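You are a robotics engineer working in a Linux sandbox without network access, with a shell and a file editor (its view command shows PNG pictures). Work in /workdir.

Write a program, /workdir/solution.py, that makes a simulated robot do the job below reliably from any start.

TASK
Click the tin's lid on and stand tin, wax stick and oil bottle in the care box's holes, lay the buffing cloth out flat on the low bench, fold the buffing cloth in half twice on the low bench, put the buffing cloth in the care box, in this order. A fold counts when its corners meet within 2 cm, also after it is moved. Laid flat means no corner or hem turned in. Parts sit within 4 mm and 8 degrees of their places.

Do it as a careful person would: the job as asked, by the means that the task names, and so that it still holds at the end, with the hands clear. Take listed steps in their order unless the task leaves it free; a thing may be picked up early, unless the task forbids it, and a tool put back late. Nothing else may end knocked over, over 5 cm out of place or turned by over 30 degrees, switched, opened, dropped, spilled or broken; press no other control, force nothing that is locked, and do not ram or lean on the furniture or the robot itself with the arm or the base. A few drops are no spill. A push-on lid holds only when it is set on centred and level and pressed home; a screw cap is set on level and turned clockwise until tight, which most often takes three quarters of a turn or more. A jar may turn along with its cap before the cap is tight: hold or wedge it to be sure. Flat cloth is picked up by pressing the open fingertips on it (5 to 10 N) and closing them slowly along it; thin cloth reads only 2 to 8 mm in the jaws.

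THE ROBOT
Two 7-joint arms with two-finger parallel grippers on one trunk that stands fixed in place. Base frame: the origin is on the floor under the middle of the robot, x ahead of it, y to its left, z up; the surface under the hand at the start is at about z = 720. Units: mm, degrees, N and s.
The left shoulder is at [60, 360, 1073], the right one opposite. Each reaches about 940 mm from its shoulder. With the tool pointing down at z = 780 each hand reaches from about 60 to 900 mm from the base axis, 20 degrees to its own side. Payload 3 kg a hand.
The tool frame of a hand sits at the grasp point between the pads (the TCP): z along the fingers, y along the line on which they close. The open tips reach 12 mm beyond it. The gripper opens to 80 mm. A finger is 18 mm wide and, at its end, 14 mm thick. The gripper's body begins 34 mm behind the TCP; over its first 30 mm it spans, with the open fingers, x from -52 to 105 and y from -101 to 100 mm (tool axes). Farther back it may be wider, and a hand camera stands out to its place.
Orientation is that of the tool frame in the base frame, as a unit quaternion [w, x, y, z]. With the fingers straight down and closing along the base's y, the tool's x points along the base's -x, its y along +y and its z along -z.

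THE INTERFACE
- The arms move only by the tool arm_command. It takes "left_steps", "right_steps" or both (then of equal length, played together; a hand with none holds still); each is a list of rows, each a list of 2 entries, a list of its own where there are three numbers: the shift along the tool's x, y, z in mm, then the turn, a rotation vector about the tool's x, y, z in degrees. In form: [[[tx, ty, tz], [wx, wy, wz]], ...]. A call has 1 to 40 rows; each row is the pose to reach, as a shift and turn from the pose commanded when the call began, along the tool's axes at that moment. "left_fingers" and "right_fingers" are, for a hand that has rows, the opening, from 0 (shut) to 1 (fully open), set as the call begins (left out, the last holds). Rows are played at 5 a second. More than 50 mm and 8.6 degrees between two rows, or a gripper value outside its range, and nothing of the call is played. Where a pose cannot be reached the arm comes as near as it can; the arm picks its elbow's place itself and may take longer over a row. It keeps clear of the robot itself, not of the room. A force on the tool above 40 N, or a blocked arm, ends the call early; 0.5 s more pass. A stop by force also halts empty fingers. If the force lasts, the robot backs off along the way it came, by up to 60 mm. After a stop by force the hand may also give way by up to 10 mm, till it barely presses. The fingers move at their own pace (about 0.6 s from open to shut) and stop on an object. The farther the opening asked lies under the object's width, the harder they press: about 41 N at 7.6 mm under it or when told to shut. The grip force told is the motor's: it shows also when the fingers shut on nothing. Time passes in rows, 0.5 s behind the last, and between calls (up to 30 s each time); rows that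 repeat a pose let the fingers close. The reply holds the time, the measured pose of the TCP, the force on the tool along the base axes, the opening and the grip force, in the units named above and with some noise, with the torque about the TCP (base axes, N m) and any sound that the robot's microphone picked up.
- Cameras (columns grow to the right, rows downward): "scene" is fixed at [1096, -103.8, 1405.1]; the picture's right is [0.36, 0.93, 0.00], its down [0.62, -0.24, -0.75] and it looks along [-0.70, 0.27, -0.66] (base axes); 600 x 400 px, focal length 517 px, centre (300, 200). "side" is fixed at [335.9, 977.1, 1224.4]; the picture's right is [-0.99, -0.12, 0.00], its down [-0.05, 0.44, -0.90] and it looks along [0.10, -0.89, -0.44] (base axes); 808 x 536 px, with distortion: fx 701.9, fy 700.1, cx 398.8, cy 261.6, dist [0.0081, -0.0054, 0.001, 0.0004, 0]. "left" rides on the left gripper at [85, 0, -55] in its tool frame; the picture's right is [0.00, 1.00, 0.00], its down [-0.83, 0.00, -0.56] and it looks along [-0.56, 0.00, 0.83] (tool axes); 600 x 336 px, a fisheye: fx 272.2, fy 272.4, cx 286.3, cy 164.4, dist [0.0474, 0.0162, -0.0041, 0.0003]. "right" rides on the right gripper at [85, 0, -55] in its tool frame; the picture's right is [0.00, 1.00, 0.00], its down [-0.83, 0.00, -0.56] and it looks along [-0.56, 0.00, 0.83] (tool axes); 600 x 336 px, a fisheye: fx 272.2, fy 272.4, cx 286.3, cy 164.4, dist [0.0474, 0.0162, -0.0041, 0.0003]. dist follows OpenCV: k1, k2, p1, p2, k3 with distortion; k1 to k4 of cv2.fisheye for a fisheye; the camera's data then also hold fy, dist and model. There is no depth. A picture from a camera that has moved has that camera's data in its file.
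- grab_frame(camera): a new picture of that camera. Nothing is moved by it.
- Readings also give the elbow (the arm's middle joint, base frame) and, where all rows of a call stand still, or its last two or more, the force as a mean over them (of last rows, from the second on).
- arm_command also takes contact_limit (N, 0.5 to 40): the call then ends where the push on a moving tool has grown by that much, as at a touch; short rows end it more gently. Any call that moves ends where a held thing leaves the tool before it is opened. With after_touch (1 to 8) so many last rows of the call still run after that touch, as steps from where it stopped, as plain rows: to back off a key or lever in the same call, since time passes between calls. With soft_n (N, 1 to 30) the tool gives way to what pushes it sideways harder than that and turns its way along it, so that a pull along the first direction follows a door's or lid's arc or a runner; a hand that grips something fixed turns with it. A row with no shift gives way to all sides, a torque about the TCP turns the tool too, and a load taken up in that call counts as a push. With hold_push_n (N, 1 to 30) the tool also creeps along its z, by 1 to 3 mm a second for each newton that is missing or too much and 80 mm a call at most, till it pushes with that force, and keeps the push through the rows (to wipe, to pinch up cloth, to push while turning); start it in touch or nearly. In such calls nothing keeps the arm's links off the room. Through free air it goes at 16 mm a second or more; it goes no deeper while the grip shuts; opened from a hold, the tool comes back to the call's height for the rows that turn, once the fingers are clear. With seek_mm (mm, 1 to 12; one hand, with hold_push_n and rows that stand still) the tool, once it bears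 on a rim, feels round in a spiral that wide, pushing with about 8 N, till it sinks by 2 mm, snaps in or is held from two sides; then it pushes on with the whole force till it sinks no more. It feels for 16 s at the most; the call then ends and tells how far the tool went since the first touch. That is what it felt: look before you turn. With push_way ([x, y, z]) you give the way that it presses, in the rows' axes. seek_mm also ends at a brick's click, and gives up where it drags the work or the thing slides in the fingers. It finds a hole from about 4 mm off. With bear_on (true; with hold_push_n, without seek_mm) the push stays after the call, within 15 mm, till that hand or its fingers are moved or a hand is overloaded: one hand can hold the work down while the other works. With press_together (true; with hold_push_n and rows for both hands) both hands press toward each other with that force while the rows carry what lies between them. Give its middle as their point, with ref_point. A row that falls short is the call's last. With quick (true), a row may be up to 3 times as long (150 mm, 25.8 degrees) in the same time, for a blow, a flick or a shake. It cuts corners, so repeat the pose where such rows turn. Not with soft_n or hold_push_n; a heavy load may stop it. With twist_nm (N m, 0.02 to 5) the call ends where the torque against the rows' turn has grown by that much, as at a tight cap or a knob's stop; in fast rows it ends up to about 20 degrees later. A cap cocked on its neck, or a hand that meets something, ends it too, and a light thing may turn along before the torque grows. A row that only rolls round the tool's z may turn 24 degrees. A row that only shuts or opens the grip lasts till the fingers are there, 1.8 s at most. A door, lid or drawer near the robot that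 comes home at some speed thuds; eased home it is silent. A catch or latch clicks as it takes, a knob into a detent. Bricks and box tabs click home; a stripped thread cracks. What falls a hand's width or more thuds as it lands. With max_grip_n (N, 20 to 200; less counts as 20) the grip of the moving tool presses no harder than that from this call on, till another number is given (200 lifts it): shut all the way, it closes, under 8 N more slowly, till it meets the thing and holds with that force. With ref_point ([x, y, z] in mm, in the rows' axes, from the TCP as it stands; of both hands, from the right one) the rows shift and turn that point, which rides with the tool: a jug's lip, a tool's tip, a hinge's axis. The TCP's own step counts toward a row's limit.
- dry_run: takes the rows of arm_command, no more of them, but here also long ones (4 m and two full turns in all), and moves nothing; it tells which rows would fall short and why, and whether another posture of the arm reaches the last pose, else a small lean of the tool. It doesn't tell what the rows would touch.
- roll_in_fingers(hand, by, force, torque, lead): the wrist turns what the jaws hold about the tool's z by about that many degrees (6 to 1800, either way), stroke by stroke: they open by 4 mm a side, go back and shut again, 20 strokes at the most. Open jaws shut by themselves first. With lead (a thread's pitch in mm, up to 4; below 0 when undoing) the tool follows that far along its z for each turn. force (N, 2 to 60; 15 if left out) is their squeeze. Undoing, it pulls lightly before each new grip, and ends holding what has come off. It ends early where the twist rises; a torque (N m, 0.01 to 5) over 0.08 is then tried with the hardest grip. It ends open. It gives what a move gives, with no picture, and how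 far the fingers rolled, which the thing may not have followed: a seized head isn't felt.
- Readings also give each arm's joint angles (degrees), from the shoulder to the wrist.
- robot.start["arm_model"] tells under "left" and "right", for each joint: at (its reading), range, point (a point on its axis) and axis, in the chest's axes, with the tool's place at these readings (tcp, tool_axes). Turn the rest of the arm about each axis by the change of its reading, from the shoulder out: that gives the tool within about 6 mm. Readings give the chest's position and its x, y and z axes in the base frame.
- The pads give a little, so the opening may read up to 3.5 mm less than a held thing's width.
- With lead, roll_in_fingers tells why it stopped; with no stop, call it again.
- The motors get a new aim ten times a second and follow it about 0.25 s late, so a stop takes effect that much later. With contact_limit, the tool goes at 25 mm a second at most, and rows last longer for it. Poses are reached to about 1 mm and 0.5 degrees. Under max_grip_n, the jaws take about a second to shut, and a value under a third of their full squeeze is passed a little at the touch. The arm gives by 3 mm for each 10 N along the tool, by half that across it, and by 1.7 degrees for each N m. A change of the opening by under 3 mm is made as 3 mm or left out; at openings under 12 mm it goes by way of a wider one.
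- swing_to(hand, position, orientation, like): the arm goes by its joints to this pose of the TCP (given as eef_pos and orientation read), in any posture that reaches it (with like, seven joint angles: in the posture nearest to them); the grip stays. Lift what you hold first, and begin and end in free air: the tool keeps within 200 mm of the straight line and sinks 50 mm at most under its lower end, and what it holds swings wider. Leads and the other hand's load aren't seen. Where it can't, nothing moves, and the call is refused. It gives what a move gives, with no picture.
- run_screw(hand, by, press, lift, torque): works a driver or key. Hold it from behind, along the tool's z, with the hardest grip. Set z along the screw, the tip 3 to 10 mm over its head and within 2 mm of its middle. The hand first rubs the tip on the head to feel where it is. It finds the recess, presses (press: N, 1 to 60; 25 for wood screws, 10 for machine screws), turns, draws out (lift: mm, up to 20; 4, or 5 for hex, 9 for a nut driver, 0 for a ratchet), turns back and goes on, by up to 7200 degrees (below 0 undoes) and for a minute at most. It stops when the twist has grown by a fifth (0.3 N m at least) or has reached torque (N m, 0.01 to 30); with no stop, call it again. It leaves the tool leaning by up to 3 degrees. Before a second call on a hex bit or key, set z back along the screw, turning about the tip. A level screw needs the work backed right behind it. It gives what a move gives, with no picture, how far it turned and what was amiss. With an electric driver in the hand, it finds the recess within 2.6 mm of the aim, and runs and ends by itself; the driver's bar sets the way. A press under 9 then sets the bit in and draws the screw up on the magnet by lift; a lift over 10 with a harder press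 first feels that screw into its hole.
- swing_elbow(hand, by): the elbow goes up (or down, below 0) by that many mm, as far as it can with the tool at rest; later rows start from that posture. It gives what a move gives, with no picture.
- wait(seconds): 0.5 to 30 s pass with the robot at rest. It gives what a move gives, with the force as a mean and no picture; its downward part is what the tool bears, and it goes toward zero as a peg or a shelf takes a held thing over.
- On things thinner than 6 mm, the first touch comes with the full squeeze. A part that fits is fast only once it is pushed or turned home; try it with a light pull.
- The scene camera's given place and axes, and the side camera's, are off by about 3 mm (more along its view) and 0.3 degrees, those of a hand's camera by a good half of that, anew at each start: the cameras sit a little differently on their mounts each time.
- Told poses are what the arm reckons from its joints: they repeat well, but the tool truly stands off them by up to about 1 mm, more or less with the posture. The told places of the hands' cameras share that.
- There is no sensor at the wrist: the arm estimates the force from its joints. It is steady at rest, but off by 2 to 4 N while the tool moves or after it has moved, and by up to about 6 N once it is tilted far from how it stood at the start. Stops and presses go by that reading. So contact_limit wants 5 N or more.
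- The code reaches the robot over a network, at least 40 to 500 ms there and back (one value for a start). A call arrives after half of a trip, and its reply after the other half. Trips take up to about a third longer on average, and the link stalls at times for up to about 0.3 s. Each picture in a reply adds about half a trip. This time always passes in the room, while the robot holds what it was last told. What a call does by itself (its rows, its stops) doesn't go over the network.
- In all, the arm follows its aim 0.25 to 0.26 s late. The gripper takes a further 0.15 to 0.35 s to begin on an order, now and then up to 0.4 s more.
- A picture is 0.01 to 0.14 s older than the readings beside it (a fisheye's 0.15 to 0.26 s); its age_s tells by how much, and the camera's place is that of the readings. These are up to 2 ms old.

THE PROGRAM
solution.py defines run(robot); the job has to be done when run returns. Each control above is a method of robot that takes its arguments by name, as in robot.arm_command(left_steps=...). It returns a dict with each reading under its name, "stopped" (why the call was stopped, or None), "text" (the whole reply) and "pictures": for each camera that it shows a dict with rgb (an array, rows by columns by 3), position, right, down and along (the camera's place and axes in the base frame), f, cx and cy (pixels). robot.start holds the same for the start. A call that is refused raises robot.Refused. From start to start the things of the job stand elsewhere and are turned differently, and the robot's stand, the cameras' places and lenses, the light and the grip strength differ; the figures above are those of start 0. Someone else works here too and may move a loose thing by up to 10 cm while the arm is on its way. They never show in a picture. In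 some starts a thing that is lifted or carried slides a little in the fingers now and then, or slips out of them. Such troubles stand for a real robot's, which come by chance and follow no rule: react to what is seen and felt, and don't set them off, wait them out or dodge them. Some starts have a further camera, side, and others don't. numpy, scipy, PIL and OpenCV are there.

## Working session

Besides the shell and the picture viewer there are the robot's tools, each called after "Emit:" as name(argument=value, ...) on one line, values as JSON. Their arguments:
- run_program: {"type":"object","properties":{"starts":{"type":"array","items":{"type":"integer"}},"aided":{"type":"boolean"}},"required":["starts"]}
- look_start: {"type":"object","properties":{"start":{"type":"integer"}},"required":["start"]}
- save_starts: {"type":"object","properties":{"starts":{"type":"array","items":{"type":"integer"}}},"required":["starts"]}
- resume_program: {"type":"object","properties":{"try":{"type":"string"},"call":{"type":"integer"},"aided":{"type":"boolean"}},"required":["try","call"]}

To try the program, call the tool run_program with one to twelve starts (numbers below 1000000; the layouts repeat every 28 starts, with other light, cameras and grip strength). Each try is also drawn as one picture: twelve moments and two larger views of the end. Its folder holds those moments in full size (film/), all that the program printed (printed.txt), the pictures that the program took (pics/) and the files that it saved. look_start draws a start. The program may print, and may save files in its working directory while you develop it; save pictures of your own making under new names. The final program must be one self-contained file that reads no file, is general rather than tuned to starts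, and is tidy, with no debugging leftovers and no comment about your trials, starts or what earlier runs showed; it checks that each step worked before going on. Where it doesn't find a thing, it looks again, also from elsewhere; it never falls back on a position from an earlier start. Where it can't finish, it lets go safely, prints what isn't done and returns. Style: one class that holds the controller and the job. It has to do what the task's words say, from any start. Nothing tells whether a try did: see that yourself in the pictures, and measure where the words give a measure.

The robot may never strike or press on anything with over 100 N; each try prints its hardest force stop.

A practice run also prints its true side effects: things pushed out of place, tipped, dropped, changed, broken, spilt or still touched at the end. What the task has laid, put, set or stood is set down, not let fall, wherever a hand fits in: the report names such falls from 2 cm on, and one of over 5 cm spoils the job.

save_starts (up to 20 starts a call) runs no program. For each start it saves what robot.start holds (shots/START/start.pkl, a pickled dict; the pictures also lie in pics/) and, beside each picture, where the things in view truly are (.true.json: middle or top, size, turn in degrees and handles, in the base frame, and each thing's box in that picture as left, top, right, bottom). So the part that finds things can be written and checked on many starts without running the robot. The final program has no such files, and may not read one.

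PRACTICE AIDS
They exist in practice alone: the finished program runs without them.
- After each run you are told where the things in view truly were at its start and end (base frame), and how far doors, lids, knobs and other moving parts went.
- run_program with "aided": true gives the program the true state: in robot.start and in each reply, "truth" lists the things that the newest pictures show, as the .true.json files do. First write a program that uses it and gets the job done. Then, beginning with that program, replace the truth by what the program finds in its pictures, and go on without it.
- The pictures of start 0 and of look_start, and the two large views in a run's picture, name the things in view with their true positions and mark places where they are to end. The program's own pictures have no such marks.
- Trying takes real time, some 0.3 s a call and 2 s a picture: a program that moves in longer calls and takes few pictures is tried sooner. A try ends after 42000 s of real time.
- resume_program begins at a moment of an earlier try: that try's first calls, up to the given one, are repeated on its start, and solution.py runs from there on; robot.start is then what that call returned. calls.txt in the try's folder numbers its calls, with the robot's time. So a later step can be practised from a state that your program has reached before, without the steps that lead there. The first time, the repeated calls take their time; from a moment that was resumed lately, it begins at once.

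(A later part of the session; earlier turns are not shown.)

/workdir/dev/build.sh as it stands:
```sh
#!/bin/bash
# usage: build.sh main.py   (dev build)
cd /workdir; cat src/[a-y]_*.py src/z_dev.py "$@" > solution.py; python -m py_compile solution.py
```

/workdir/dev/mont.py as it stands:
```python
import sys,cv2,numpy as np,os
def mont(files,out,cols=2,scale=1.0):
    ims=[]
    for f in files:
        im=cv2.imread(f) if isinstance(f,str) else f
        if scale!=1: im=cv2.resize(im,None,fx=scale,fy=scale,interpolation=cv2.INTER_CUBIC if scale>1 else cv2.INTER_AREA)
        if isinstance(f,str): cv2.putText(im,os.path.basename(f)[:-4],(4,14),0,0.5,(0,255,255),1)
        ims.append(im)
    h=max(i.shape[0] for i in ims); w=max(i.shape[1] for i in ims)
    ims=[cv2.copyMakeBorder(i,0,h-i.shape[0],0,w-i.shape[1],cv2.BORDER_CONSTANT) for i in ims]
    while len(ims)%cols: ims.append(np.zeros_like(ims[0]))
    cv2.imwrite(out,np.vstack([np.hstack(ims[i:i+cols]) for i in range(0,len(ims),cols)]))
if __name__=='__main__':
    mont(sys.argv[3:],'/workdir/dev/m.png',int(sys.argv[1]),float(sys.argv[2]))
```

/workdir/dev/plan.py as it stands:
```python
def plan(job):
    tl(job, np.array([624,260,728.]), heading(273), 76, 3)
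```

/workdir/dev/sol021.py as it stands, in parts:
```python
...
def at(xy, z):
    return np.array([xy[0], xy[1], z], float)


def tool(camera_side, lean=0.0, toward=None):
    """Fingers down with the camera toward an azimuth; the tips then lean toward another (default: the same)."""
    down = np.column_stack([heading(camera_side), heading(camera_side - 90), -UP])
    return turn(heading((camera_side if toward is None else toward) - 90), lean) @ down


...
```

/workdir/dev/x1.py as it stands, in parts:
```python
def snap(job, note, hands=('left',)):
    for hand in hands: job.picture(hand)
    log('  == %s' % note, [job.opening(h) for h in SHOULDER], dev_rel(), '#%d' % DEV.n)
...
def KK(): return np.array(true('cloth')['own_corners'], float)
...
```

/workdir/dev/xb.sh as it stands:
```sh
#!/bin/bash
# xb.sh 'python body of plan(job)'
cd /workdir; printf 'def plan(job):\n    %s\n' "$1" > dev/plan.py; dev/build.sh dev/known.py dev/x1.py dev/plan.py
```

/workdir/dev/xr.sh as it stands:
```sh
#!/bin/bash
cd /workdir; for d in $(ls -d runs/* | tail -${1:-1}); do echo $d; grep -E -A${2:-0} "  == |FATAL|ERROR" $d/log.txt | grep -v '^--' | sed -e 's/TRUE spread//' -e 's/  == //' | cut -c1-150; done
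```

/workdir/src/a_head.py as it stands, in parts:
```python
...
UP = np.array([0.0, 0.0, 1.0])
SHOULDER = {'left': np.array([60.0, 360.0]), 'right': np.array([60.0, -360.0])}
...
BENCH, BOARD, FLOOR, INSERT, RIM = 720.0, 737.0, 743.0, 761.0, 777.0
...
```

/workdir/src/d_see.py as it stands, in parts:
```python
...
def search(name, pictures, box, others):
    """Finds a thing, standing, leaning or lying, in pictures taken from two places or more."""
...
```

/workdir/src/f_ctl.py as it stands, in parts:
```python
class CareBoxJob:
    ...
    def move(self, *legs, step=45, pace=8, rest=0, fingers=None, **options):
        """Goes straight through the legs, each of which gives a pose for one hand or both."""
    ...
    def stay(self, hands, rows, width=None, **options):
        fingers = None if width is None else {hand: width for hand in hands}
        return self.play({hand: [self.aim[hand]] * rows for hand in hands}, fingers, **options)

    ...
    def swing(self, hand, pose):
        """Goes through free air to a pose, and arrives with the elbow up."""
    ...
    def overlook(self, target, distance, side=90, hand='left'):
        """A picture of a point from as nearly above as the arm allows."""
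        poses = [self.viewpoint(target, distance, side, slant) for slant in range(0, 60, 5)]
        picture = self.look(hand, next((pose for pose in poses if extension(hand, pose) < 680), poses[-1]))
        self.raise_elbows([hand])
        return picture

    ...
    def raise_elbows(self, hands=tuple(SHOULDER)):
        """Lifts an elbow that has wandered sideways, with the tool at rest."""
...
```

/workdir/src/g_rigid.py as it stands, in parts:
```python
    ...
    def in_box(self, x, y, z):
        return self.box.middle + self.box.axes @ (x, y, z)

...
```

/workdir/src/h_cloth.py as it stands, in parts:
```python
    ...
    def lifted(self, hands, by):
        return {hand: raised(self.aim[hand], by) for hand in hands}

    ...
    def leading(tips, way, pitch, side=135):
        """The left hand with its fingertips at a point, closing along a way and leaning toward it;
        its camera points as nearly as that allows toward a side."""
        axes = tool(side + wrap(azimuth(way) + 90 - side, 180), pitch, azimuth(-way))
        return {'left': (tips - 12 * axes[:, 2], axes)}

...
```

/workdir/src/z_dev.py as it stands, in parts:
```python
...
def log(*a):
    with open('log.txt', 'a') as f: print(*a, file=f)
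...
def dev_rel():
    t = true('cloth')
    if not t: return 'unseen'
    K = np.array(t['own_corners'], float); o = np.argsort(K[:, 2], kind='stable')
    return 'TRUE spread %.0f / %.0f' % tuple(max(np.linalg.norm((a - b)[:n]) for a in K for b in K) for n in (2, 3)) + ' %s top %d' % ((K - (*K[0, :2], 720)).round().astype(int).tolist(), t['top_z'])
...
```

View /workdir/dev/m.png

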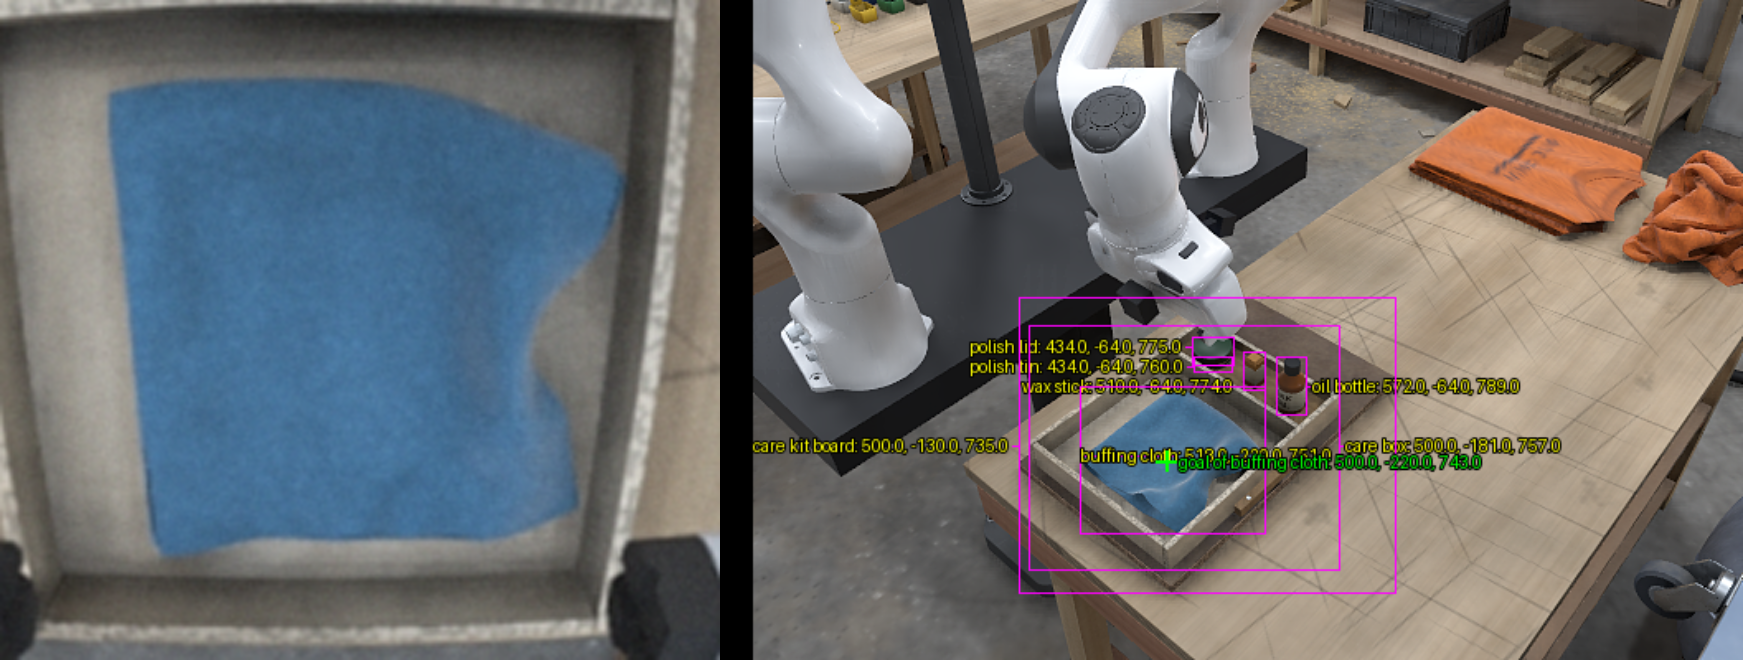

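```bash
cd /workdir; cat >> dev/x1.py <<'E'
def tl(job, point, inward, W, beside, hold=84, press=True, xe=25, hang=122):
    job.swing('right', (at(SHOULDER['right'] + (300, -330), 1100), tool(180)))
    start = point + 0.7 * hang * inward
    way, end = job.box.axes[:, 0], job.in_box(xe, -40 + hold - 87, FLOOR + 9); L = xe + 151
    path = [(hang + 40, L), (hang - 10, L)] + [(a * hang, b * hang) for a, b in ((.81, .93), (.59, .65), (.37, .4), (.15, .17), (0, 0))]
    job.move(job.leading(at(start, 760 + hang + 20), inward, 0), job.leading(at(start, 1000), inward, 0), job.leading(at(end - L * way, 1000), way, 0), step=35, rest=2)
    job.raise_elbows(['left'])
    job.move(*(job.leading(end + a * UP - b * way, way, 0) for a, b in path), step=20, rest=1); snap(job, 'down')
    job.stay(['left'], 2, 24); snap(job, 'open')
    job.move(*(job.leading(end + a * UP + b * way, way, 0) for a, b in ((12, 0), (10, 18), (0, 36))), step=8, rest=1); snap(job, 'swept')
    job.move(job.lifted(['left'], 60), step=20)
    job.overlook(job.in_box(0, -40, FLOOR), 300); log('  == in box', dev_rel(), (KK() - job.box.middle).astype(int).tolist())
E
dev/xb.sh 'tl(job, np.array([624,260,728.]), heading(273), 76, 3)'
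```

```text
(no output)
```

Emit:
resume_program(try="058_start213", call=236, aided=true)

```text
start 213: the program ran to its end; ended at 403 s after 12 calls; force stops 0; side effects: none; picture: runs/060_start213/film.png
truly, at the start (base frame, mm): polish tin middle [407.0, 68.0, 754.0], turned -90.0 degrees; wax stick middle [545.0, 38.0, 768.0], turned -82.0 degrees; oil bottle middle [600.0, 38.0, 783.0], turned -90.0 degrees; polish lid middle [488.0, 38.0, 743.0], turned -90.0 degrees; buffing cloth middle [485.0, 270.0, 738.0], its own corners [[451.0, 365.0, 721.0], [489.0, 250.0, 721.0], [615.0, 134.0, 721.0], [400.0, 308.0, 721.0]], 27% lying open; low bench top [633.0, 240.0, 720.0], turned -90.0 degrees; care box top [500.0, -219.0, 743.0], turned -90.0 degrees; care box middle [500.0, -180.0, 757.0], turned -90.0 degrees; care kit board middle [500.0, -130.0, 735.0], turned -90.0 degrees; folded orange t-shirt middle [520.0, 711.0, 749.0], turned -89.0 degrees; folded orange t-shirt middle [526.0, 703.0, 729.0], turned -91.0 degrees
truly, at the end (base frame, mm): polish tin middle [434.0, -64.0, 760.0], turned 159.0 degrees; wax stick middle [510.0, -64.0, 774.0], turned -90.0 degrees; oil bottle middle [572.0, -64.0, 789.0], turned -90.0 degrees; polish lid middle [434.0, -64.0, 775.0], turned -106.0 degrees; buffing cloth middle [504.0, -221.0, 749.0], its own corners [[591.0, -304.0, 745.0], [590.0, -290.0, 746.0], [573.0, -299.0, 744.0], [589.0, -300.0, 744.0]], 24% lying open; low bench top [633.0, 240.0, 720.0], turned -90.0 degrees; care box top [500.0, -220.0, 743.0], turned -90.0 degrees; care box middle [500.0, -181.0, 757.0], turned -90.0 degrees; care kit board middle [500.0, -130.0, 735.0], turned -90.0 degrees
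```

```bash
cd /workdir; dev/xr.sh; python dev/show.py raw 2 1.1 $(ls $(ls -d runs/* | tail -1)/p*.pkl | tail -4)
```

```text
runs/060_start213
down [7.2, 24.1]  15 / 24 [[0, 0, 42], [-14, 6, 56], [-7, 4, 39], [1, 3, 37]] top 787 #5
open [24.1, 24.1]  14 / 14 [[0, 0, 25], [-8, 11, 29], [-13, 1, 24], [-2, 2, 24]] top 781 #7
swept [24.1, 24.1]  20 / 20 [[0, 0, 25], [-2, 14, 25], [-19, 5, 24], [-3, 4, 24]] top 773 #9
in box  19 / 19 [[0, 0, 25], [-1, 14, 26], [-18, 5, 24], [-2, 4, 24]] top 775 [[90, -123, 745], [89, -109, 746], [72, -118, 744], [88, -119, 744]]
```

View /workdir/dev/m.png

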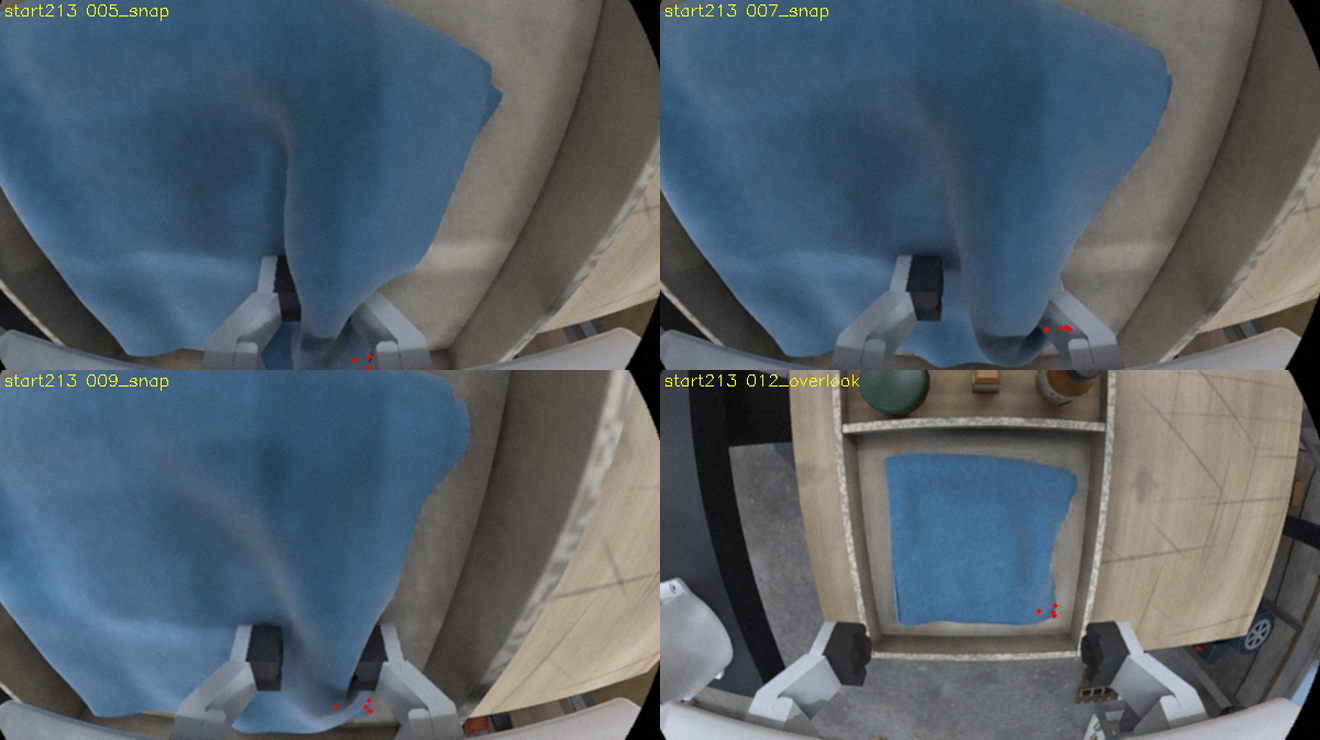

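```bash
cd /workdir; grep -E "^  #(15[3-9]|16[0-9]|170) [lr] |ERROR" runs/057_start218/log.txt | cut -c1-330 | sed -e 's/hand out of reach, approached as far as the arm can//' -e 's/err \[[^]]*\]//' | head -30; grep -h -B1 "fell short" runs/022_*/log.txt | grep -oE "row [0-9]+: [^;]*;" | sed -e 's/row [0-9]*: //' | sort | uniq -c
```

```text
ERROR the cloth cannot be taken by all its plies
  #153 l t=766.5 rt=1094 n=4  at [457. 403. 833.]  0.3 F [-2. -1. -0.] op 79.8 J [-114, -16, 116, 154, 39, 24, -124]  
  #154 l t=769.0 rt=1106 n=9  at [ 656.  402. 1043.]  0.4 F [-0. -0.  0.] op 79.8 J [-113, -31, 104, 110, 19, 61, -106]  
  #156 l t=772.2 rt=1121 n=10  at [588. 290. 829.]  0.3 F [-1. -0. -0.] op 59.8 J [-126, -31, 136, 128, 39, 35, -155]  
  #157 l t=773.2 rt=1125 n=1 elbow at [588. 290. 829.]  0.3 F [-1. -0. -1.] op 59.8 J [-126, -31, 136, 128, 39, 35, -155]  {'left ': 'row 1'}
  #159 l t=775.2 rt=1134 n=4  at [592. 294. 789.]  0.3 F [-1. -1.  0.] op 39.8 J [-128, -38, 138, 126, 47, 34, -161]  {'left ': 'row 2 (row 2: the arm would meet the other arm; short by 13.0 mm and 0.0 degrees)'}
ERROR an arm fell short
  #160 l t=776.4 rt=1138 n=2  at [592. 294. 789.]  0.0 F [-1. -1.  0.] op 39.8 J [-128, -38, 138, 126, 47, 34, -161]  
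  #160 r t=776.4 rt=1138 n=2  at [457. 125. 761.]  0.4 F [0. 0. 1.] op 1.9 J [61, 42, -10, 107, 12, 32, -47]  
  #161 l t=777.9 rt=1144 n=2  at [592. 294. 789.]  0.0 F [-1. -1.  0.] op 23.8 J [-128, -38, 138, 126, 47, 34, -161]  
  #161 r t=777.9 rt=1144 n=2  at [457. 125. 761.]  0.4 F [0. 0. 1.] op 23.9 J [61, 42, -10, 107, 12, 32, -47]  
  #162 l t=778.9 rt=1146 n=4  at [592. 294. 806.]  0.2 F [-1.  0. -0.] op 23.8 J [-126, -36, 136, 126, 45, 35, -159]  {'right ': 'row 1 (row 1: the arm would meet the other arm; short by 14.0 mm and 0.0 degrees)'}
  #162 r t=778.9 rt=1146 n=4  at [457. 125. 764.]  0.4 F [0. 0. 1.] op 23.9 J [61, 42, -10, 108, 12, 32, -47]  {'right ': 'row 1 (row 1: the arm would meet the other arm; short by 14.0 mm and 0.0 degrees)'}
ERROR (drop) an arm fell short
  #163 l t=780.0 rt=1148 n=1 contac at [592. 294. 796.]  0.0 F [-1.  0.  1.] op 23.8 J [-127, -37, 137, 126, 46, 34, -160]  {'left ': 'row 1 (row 1: the arm would meet the other arm; short by 20.0 mm and 0.0 degrees)'}
ERROR (attempt) move an arm fell short
  #164 l t=781.8 rt=1150 n=2  at [592. 294. 797.]  0.0 F [-1.  0.  1.] op 59.8 J [-127, -37, 137, 126, 46, 34, -160]  
  #165 r t=783.5 rt=1153 n=2  at [457. 125. 764.]  0.0 F [0. 0. 1.] op 59.9 J [61, 42, -10, 108, 12, 32, -47]  
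  #166 r t=784.5 rt=1154 n=5  at [457. 125. 764.]  0.0 F [0. 0. 1.] op 59.9 J [61, 42, -10, 108, 12, 32, -47]  {'right ': 'row 1 (row 1: the arm would meet the other arm; short by 33.0 mm and 0.0 degrees)'}
ERROR (attempt) rise an arm fell short
  #167 r t=785.4 rt=1156 n=3  at [457. 125. 764.]  0.0 F [0. 0. 1.] op 59.9 J [61, 42, -10, 108, 12, 32, -47]  {'right ': 'row 1 (row 1: the arm would meet the other arm; short by 42.0 mm and 0.0 degrees)'}
ERROR (attempt) move an arm fell short
  #168 r t=788.2 rt=1159 n=1 swing at [ 499. -360. 1100.]  0.1 F [0. 1. 0.] op 59.9 J [0, -20, 0, 136, 0, 64, 0]  
  #169 l t=789.7 rt=1161 n=4  at [591. 294. 950.]  0.0 F [-2. -1. -0.] op 59.8 J [-108, -18, 113, 128, 23, 47, -145]  
  #170 l t=794.1 rt=1167 n=1 swing at [ 500.  360. 1100.]  0.2 F [-1. -1.  0.] op 59.8 J [0, -20, 0, 136, 0, 64, 0]  
ERROR no neighbouring corner came out
      1 the arm is stretched;
     11 the arm would meet the other arm;
      1 the arm would meet the robot's body;
```

```bash
cd /workdir; grep -E "^  #(11[3-9]|12[0-9]|13[0-9]|14[0-9]|15[0-3]) l " runs/057_start218/log.txt | sed -e 's/hand out of reach, approached as far as the arm can//' -e 's/err \[[^]]*\]//' -e 's/F \[[^]]*\]//' -e 's/t=.*n=/n=/' | cut -c1-130; for f in runs/022_*/log.txt; do grep -B1 "fell short" $f | grep "other arm" | head -1 | sed -e 's/hand out of reach, approached as far as the arm can//' -e 's/err \[[^]]*\]//' -e 's/F \[[^]]*\]//' | cut -c1-170 | sed "s|^|${f:14:3}|"; done
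```

```text
  #113 l n=8  at [347. 196. 740.]  0.3  op 2.6 J [0, 24, 14, 155, -77, 6, 2]  
  #114 l n=2  at [347. 196. 740.]  0.3  op 59.8 J [0, 24, 14, 155, -76, 6, 1]  
  #115 l n=4  at [346. 197. 810.]  0.3  op 59.8 J [-29, 6, 51, 167, -27, 11, -39]  
  #116 l n=2  at [346. 196. 810.]  0.3  op 59.8 J [-28, 6, 51, 167, -27, 11, -39]  
  #117 l n=1  at [346. 196. 810.]  0.3  op 79.8 J [-28, 6, 51, 167, -27, 11, -39]  
  #118 l n=14  at [ 459.  689. 1152.]  0.2  op 79.8 J [-56, -8, 16, 116, 2, 72, -101]  
  #122 l n=11  at [ 460.  689. 1151.]  0.2  op 79.8 J [-56, -8, 16, 116, 2, 72, -101]  
  #123 l n=14  at [ 519.  191. 1095.]  0.3  op 79.8 J [-56, -14, 82, 118, -17, 80, -60]  
  #125 l n=1 elbow at [ 519.  191. 1095.]  0.1  op 79.8 J [-52, -9, 80, 118, -22, 81, -56]  {'left ': 'row 1'}
  #126 l n=5  at [ 494.   86. 1099.]  0.3  op 79.8 J [-69, -19, 104, 108, -10, 86, -56]  
  #128 l n=1 elbow at [ 494.   87. 1099.]  0.3  op 79.8 J [-74, -15, 110, 108, -14, 87, -52]  {'left ': 'row 1'}
  #130 l n=5  at [569. 139. 900.]  0.2  op 79.8 J [-106, -24, 129, 125, 28, 43, -82]  
  #131 l n=7  at [570. 140. 737.]  0.2  op 39.8 J [-120, -45, 147, 119, 50, 31, -96]  
  #132 l n=6 hold_p at [570. 139. 734.]  0.1  op 39.8 J [-120, -46, 147, 119, 50, 31, -97]  
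  #133 l n=2 hold_p at [570. 139. 734.]  0.1  op 3.1 J [-120, -46, 147, 119, 50, 30, -97]  
  #134 l n=2  at [569. 139. 747.]  0.1  op 3.0 J [-118, -44, 145, 120, 49, 31, -96]  
  #135 l n=19  at [ 482.  350. 1401.]  0.2  op 3.0 J [-104, 28, 132, 83, -22, 115, -68]  
  #136 l n=1 elbow at [ 482.  350. 1401.]  0.0  op 3.0 J [-127, 20, 142, 84, -12, 112, -77]  {'left ': 'row 1'}
  #138 l n=6  at [ 482.  351. 1282.]  0.0  op 3.0 J [-130, 30, 145, 111, -16, 95, -73]  
  #147 l n=1 elbow at [ 482.  351. 1282.]  0.0  op 3.0 J [-137, 28, 149, 111, -14, 94, -76]  {'left ': 'row 1'}
  #148 l n=14  at [ 827.  404. 1077.]  0.2  op 3.0 J [-158, -52, 129, 54, 38, 84, -107]  
  #149 l n=1 elbow at [ 827.  404. 1077.]  0.3  op 3.0 J [-160, -50, 134, 54, 35, 83, -106]  {'left ': 'row 1'}
  #151 l n=24  at [456. 403. 763.]  0.3  op 3.0 J [-135, -29, 142, 148, 63, 20, -142]  
  #152 l n=2  at [456. 402. 762.]  0.3  op 79.8 J [-135, -29, 142, 148, 63, 20, -142]  
  #153 l n=4  at [457. 403. 833.]  0.3  op 79.8 J [-114, -16, 116, 154, 39, 24, -124]  
196  #287 l t=532.0 rt=1860 n=6  at [ 519.  156. 1099.]  0.2  op 79.9 J [-40, 9, 79, 112, -34, 91, -43]  {'left ': 'row 4 (row 4: the arm would meet the other arm; short by 
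200  #507 l t=1021.1 rt=5050 n=7  at [ 413.  153. 1099.]  0.3  op 80.0 J [-21, -24, 57, 128, -9, 83, -57]  {'left ': 'row 5 (row 5: the arm would meet the other arm; short b
202  #544 l t=996.3 rt=5391 n=6  at [ 523.  113. 1100.]  0.2  op 80.0 J [-15, 12, 58, 105, -34, 94, -41]  {'left ': 'row 4 (row 4: the arm would meet the other arm; short by
213  #584 l t=1015.3 rt=5289 n=6  at [ 503.   64. 1100.]  0.3  op 79.9 J [-7, 17, 57, 100, -35, 99, -35]  {'left ': 'row 4 (row 4: the arm would meet the other arm; short by
218  #399 l t=787.7 rt=3495 n=6  at [ 534.   64. 1096.]  0.3  op 80.0 J [-7, 24, 59, 94, -41, 102, -34]  {'left ': 'row 4 (row 4: the arm would meet the other arm; short by 
222  #329 l t=601.3 rt=2021 n=6  at [ 544.  116. 1099.]  0.2  op 80.0 J [-16, 18, 60, 101, -38, 96, -40]  {'left ': 'row 4 (row 4: the arm would meet the other arm; short by
```

```bash
cd /workdir; cat dev/story.sh | head -20; for f in runs/022_*/log.txt; do python - $f <<'E'
import sys,re
t=0;out=[];first=None
for l in open(sys.argv[1]):
    m=re.search(r' t=([\d.]+) rt=(\d+)',l)
    if m: t=float(m.group(1))
    if 'sheet area' in l:
        if first is None: first=t; out.append('@%d'%t)
        out.append(re.search(r"open (\S+)",l).group(1)[1:] if 'open' in l else '?')
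    if 'handle' in l: out.append('H')
    if 'no neighbouring' in l: out.append('nn')
    elif 'ERROR' in l and 'attempt' not in l and first: out.append('E:'+l.split()[-1][:6])
    if '== flat' in l: out.append('FLAT@%d'%t)
print(sys.argv[1][14:17],' '.join(out))
E
done
```

```text
#!/bin/bash
for d in "$@"; do echo "== $d $(head -1 $d/log.txt | cut -c9-)"; grep -E "sheet|ERROR|apex|FATAL|  == " $d/log.txt | sed -e 's/TRUE open/T/' -e 's/  sheet area/ s/' -e 's/ top [0-9]*//' -e 's/ diag.*\] z/ z/' | cut -c1-140; done
196 @370 .22 H nn .27 H E:place E:short .31 H .57 .81 .85 .92 .92 .65 .90 .94 .93 .75 H .74 .83 .75 H nn E:short .28 H nn E:short .17 H nn .35 H .54 H nn .29
198 @391 .18 H .65 .88 .95 .96 .66 .88 .92 .92 .63 .93 .98 FLAT@823 E:evenly .28 H .46 H .52 .62 .58 H nn .26 H nn .32 H E:caught .20 H .64 .91 .95
200 @266 .25 H .74 .89 .99 FLAT@437 E:meet .27 H nn .27 H .84 .77 .92 .99 FLAT@830 E:evenly .26 H nn E:short .30 H E:missed .30 H E:missed .30 H .58 H E:missed .59 H nn .35 H E:missed .35 H E:missed .35 H .78 .95
202 @148 .25 H nn .35 H .79 .86 .58 E:one .55 H .55 .82 .90 .97 .99 .83 H .78 .84 .93 .99 .99 .85 H nn E:short .34 H nn .29 H .77 .89 .97 .98 FLAT@1251 E:meet .25 H nn .32
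204 @140 .17 H nn .32 H nn .42 H .76 .96 .00 FLAT@468 E:meet .28 H .76 .93 .00 FLAT@751 E:meet .27 H .76 .91 .92 .92 .73 .73 .90 .93 .96 .79 H E:missed .78 .72 .88 .65 .69
205 @152 .26 H .72 .93 .99 E:short .99 E:one .29 H .72 .93 .98 .99 FLAT@579 E:evenly .31 H E:missed .30 H nn .25 H nn .23 H .65 .64 .72 H .59 E:place .59 E:place .59 H .71 .68 .92 .69 H .56
207 @164 .19 H .75 .96 .00 FLAT@323 E:meet .29 H .65 .76 .90 .94 .95 .75 .93 .96 .97 .79 .91 .94 .93 H E:caught .33 H .67 .72 .75 H .71 .79 .75 .90
209 @160 .25 H .71 .95 .98 FLAT@314 E:meet .26 H .74 .94 .99 FLAT@573 E:meet .26 H .57 H .78 .93 .98 .98 FLAT@954 E:meet .26 H E:one .17 H .63 .81 .83 H .69 .67 .92
213 @158 .27 H .77 .94 .00 FLAT@299 E:meet .26 H .88 .94 .00 .00 FLAT@550 E:evenly .28 H .80 .94 .00 .99 FLAT@808 E:evenly .29 H nn E:short .38 H E:one .28 H E:pinche E:short .39 H nn .44 H E:caught .35 H E:short E:short
216 @294 .19 H nn .34 H E:place .25 H .57 .70 .68 H .55 H .69 .75 .94 .99 .99 FLAT@915 E:evenly .29 H nn .34 H .76 .73 .94 .99 .99 .78 H .32 H nn .28
218 @192 .29 H .81 .83 .95 .00 .00 .85 H E:one .37 H E:one .37 H .65 .70 .59 H nn E:short .36 H .85 .92 .97 .97 .81 .96 .00 .00 .87 .82 .92 .96 .96 H .72 .70 .74 H .88 .79 .84
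222 @476 .17 H E:pinche E:short .33 H .93 .80 .83 H .79 .84 .89 .98 .98 .84 H nn E:short .27 H .76 .89 .95 .95 .77 .72 H nn .32 H .67
```

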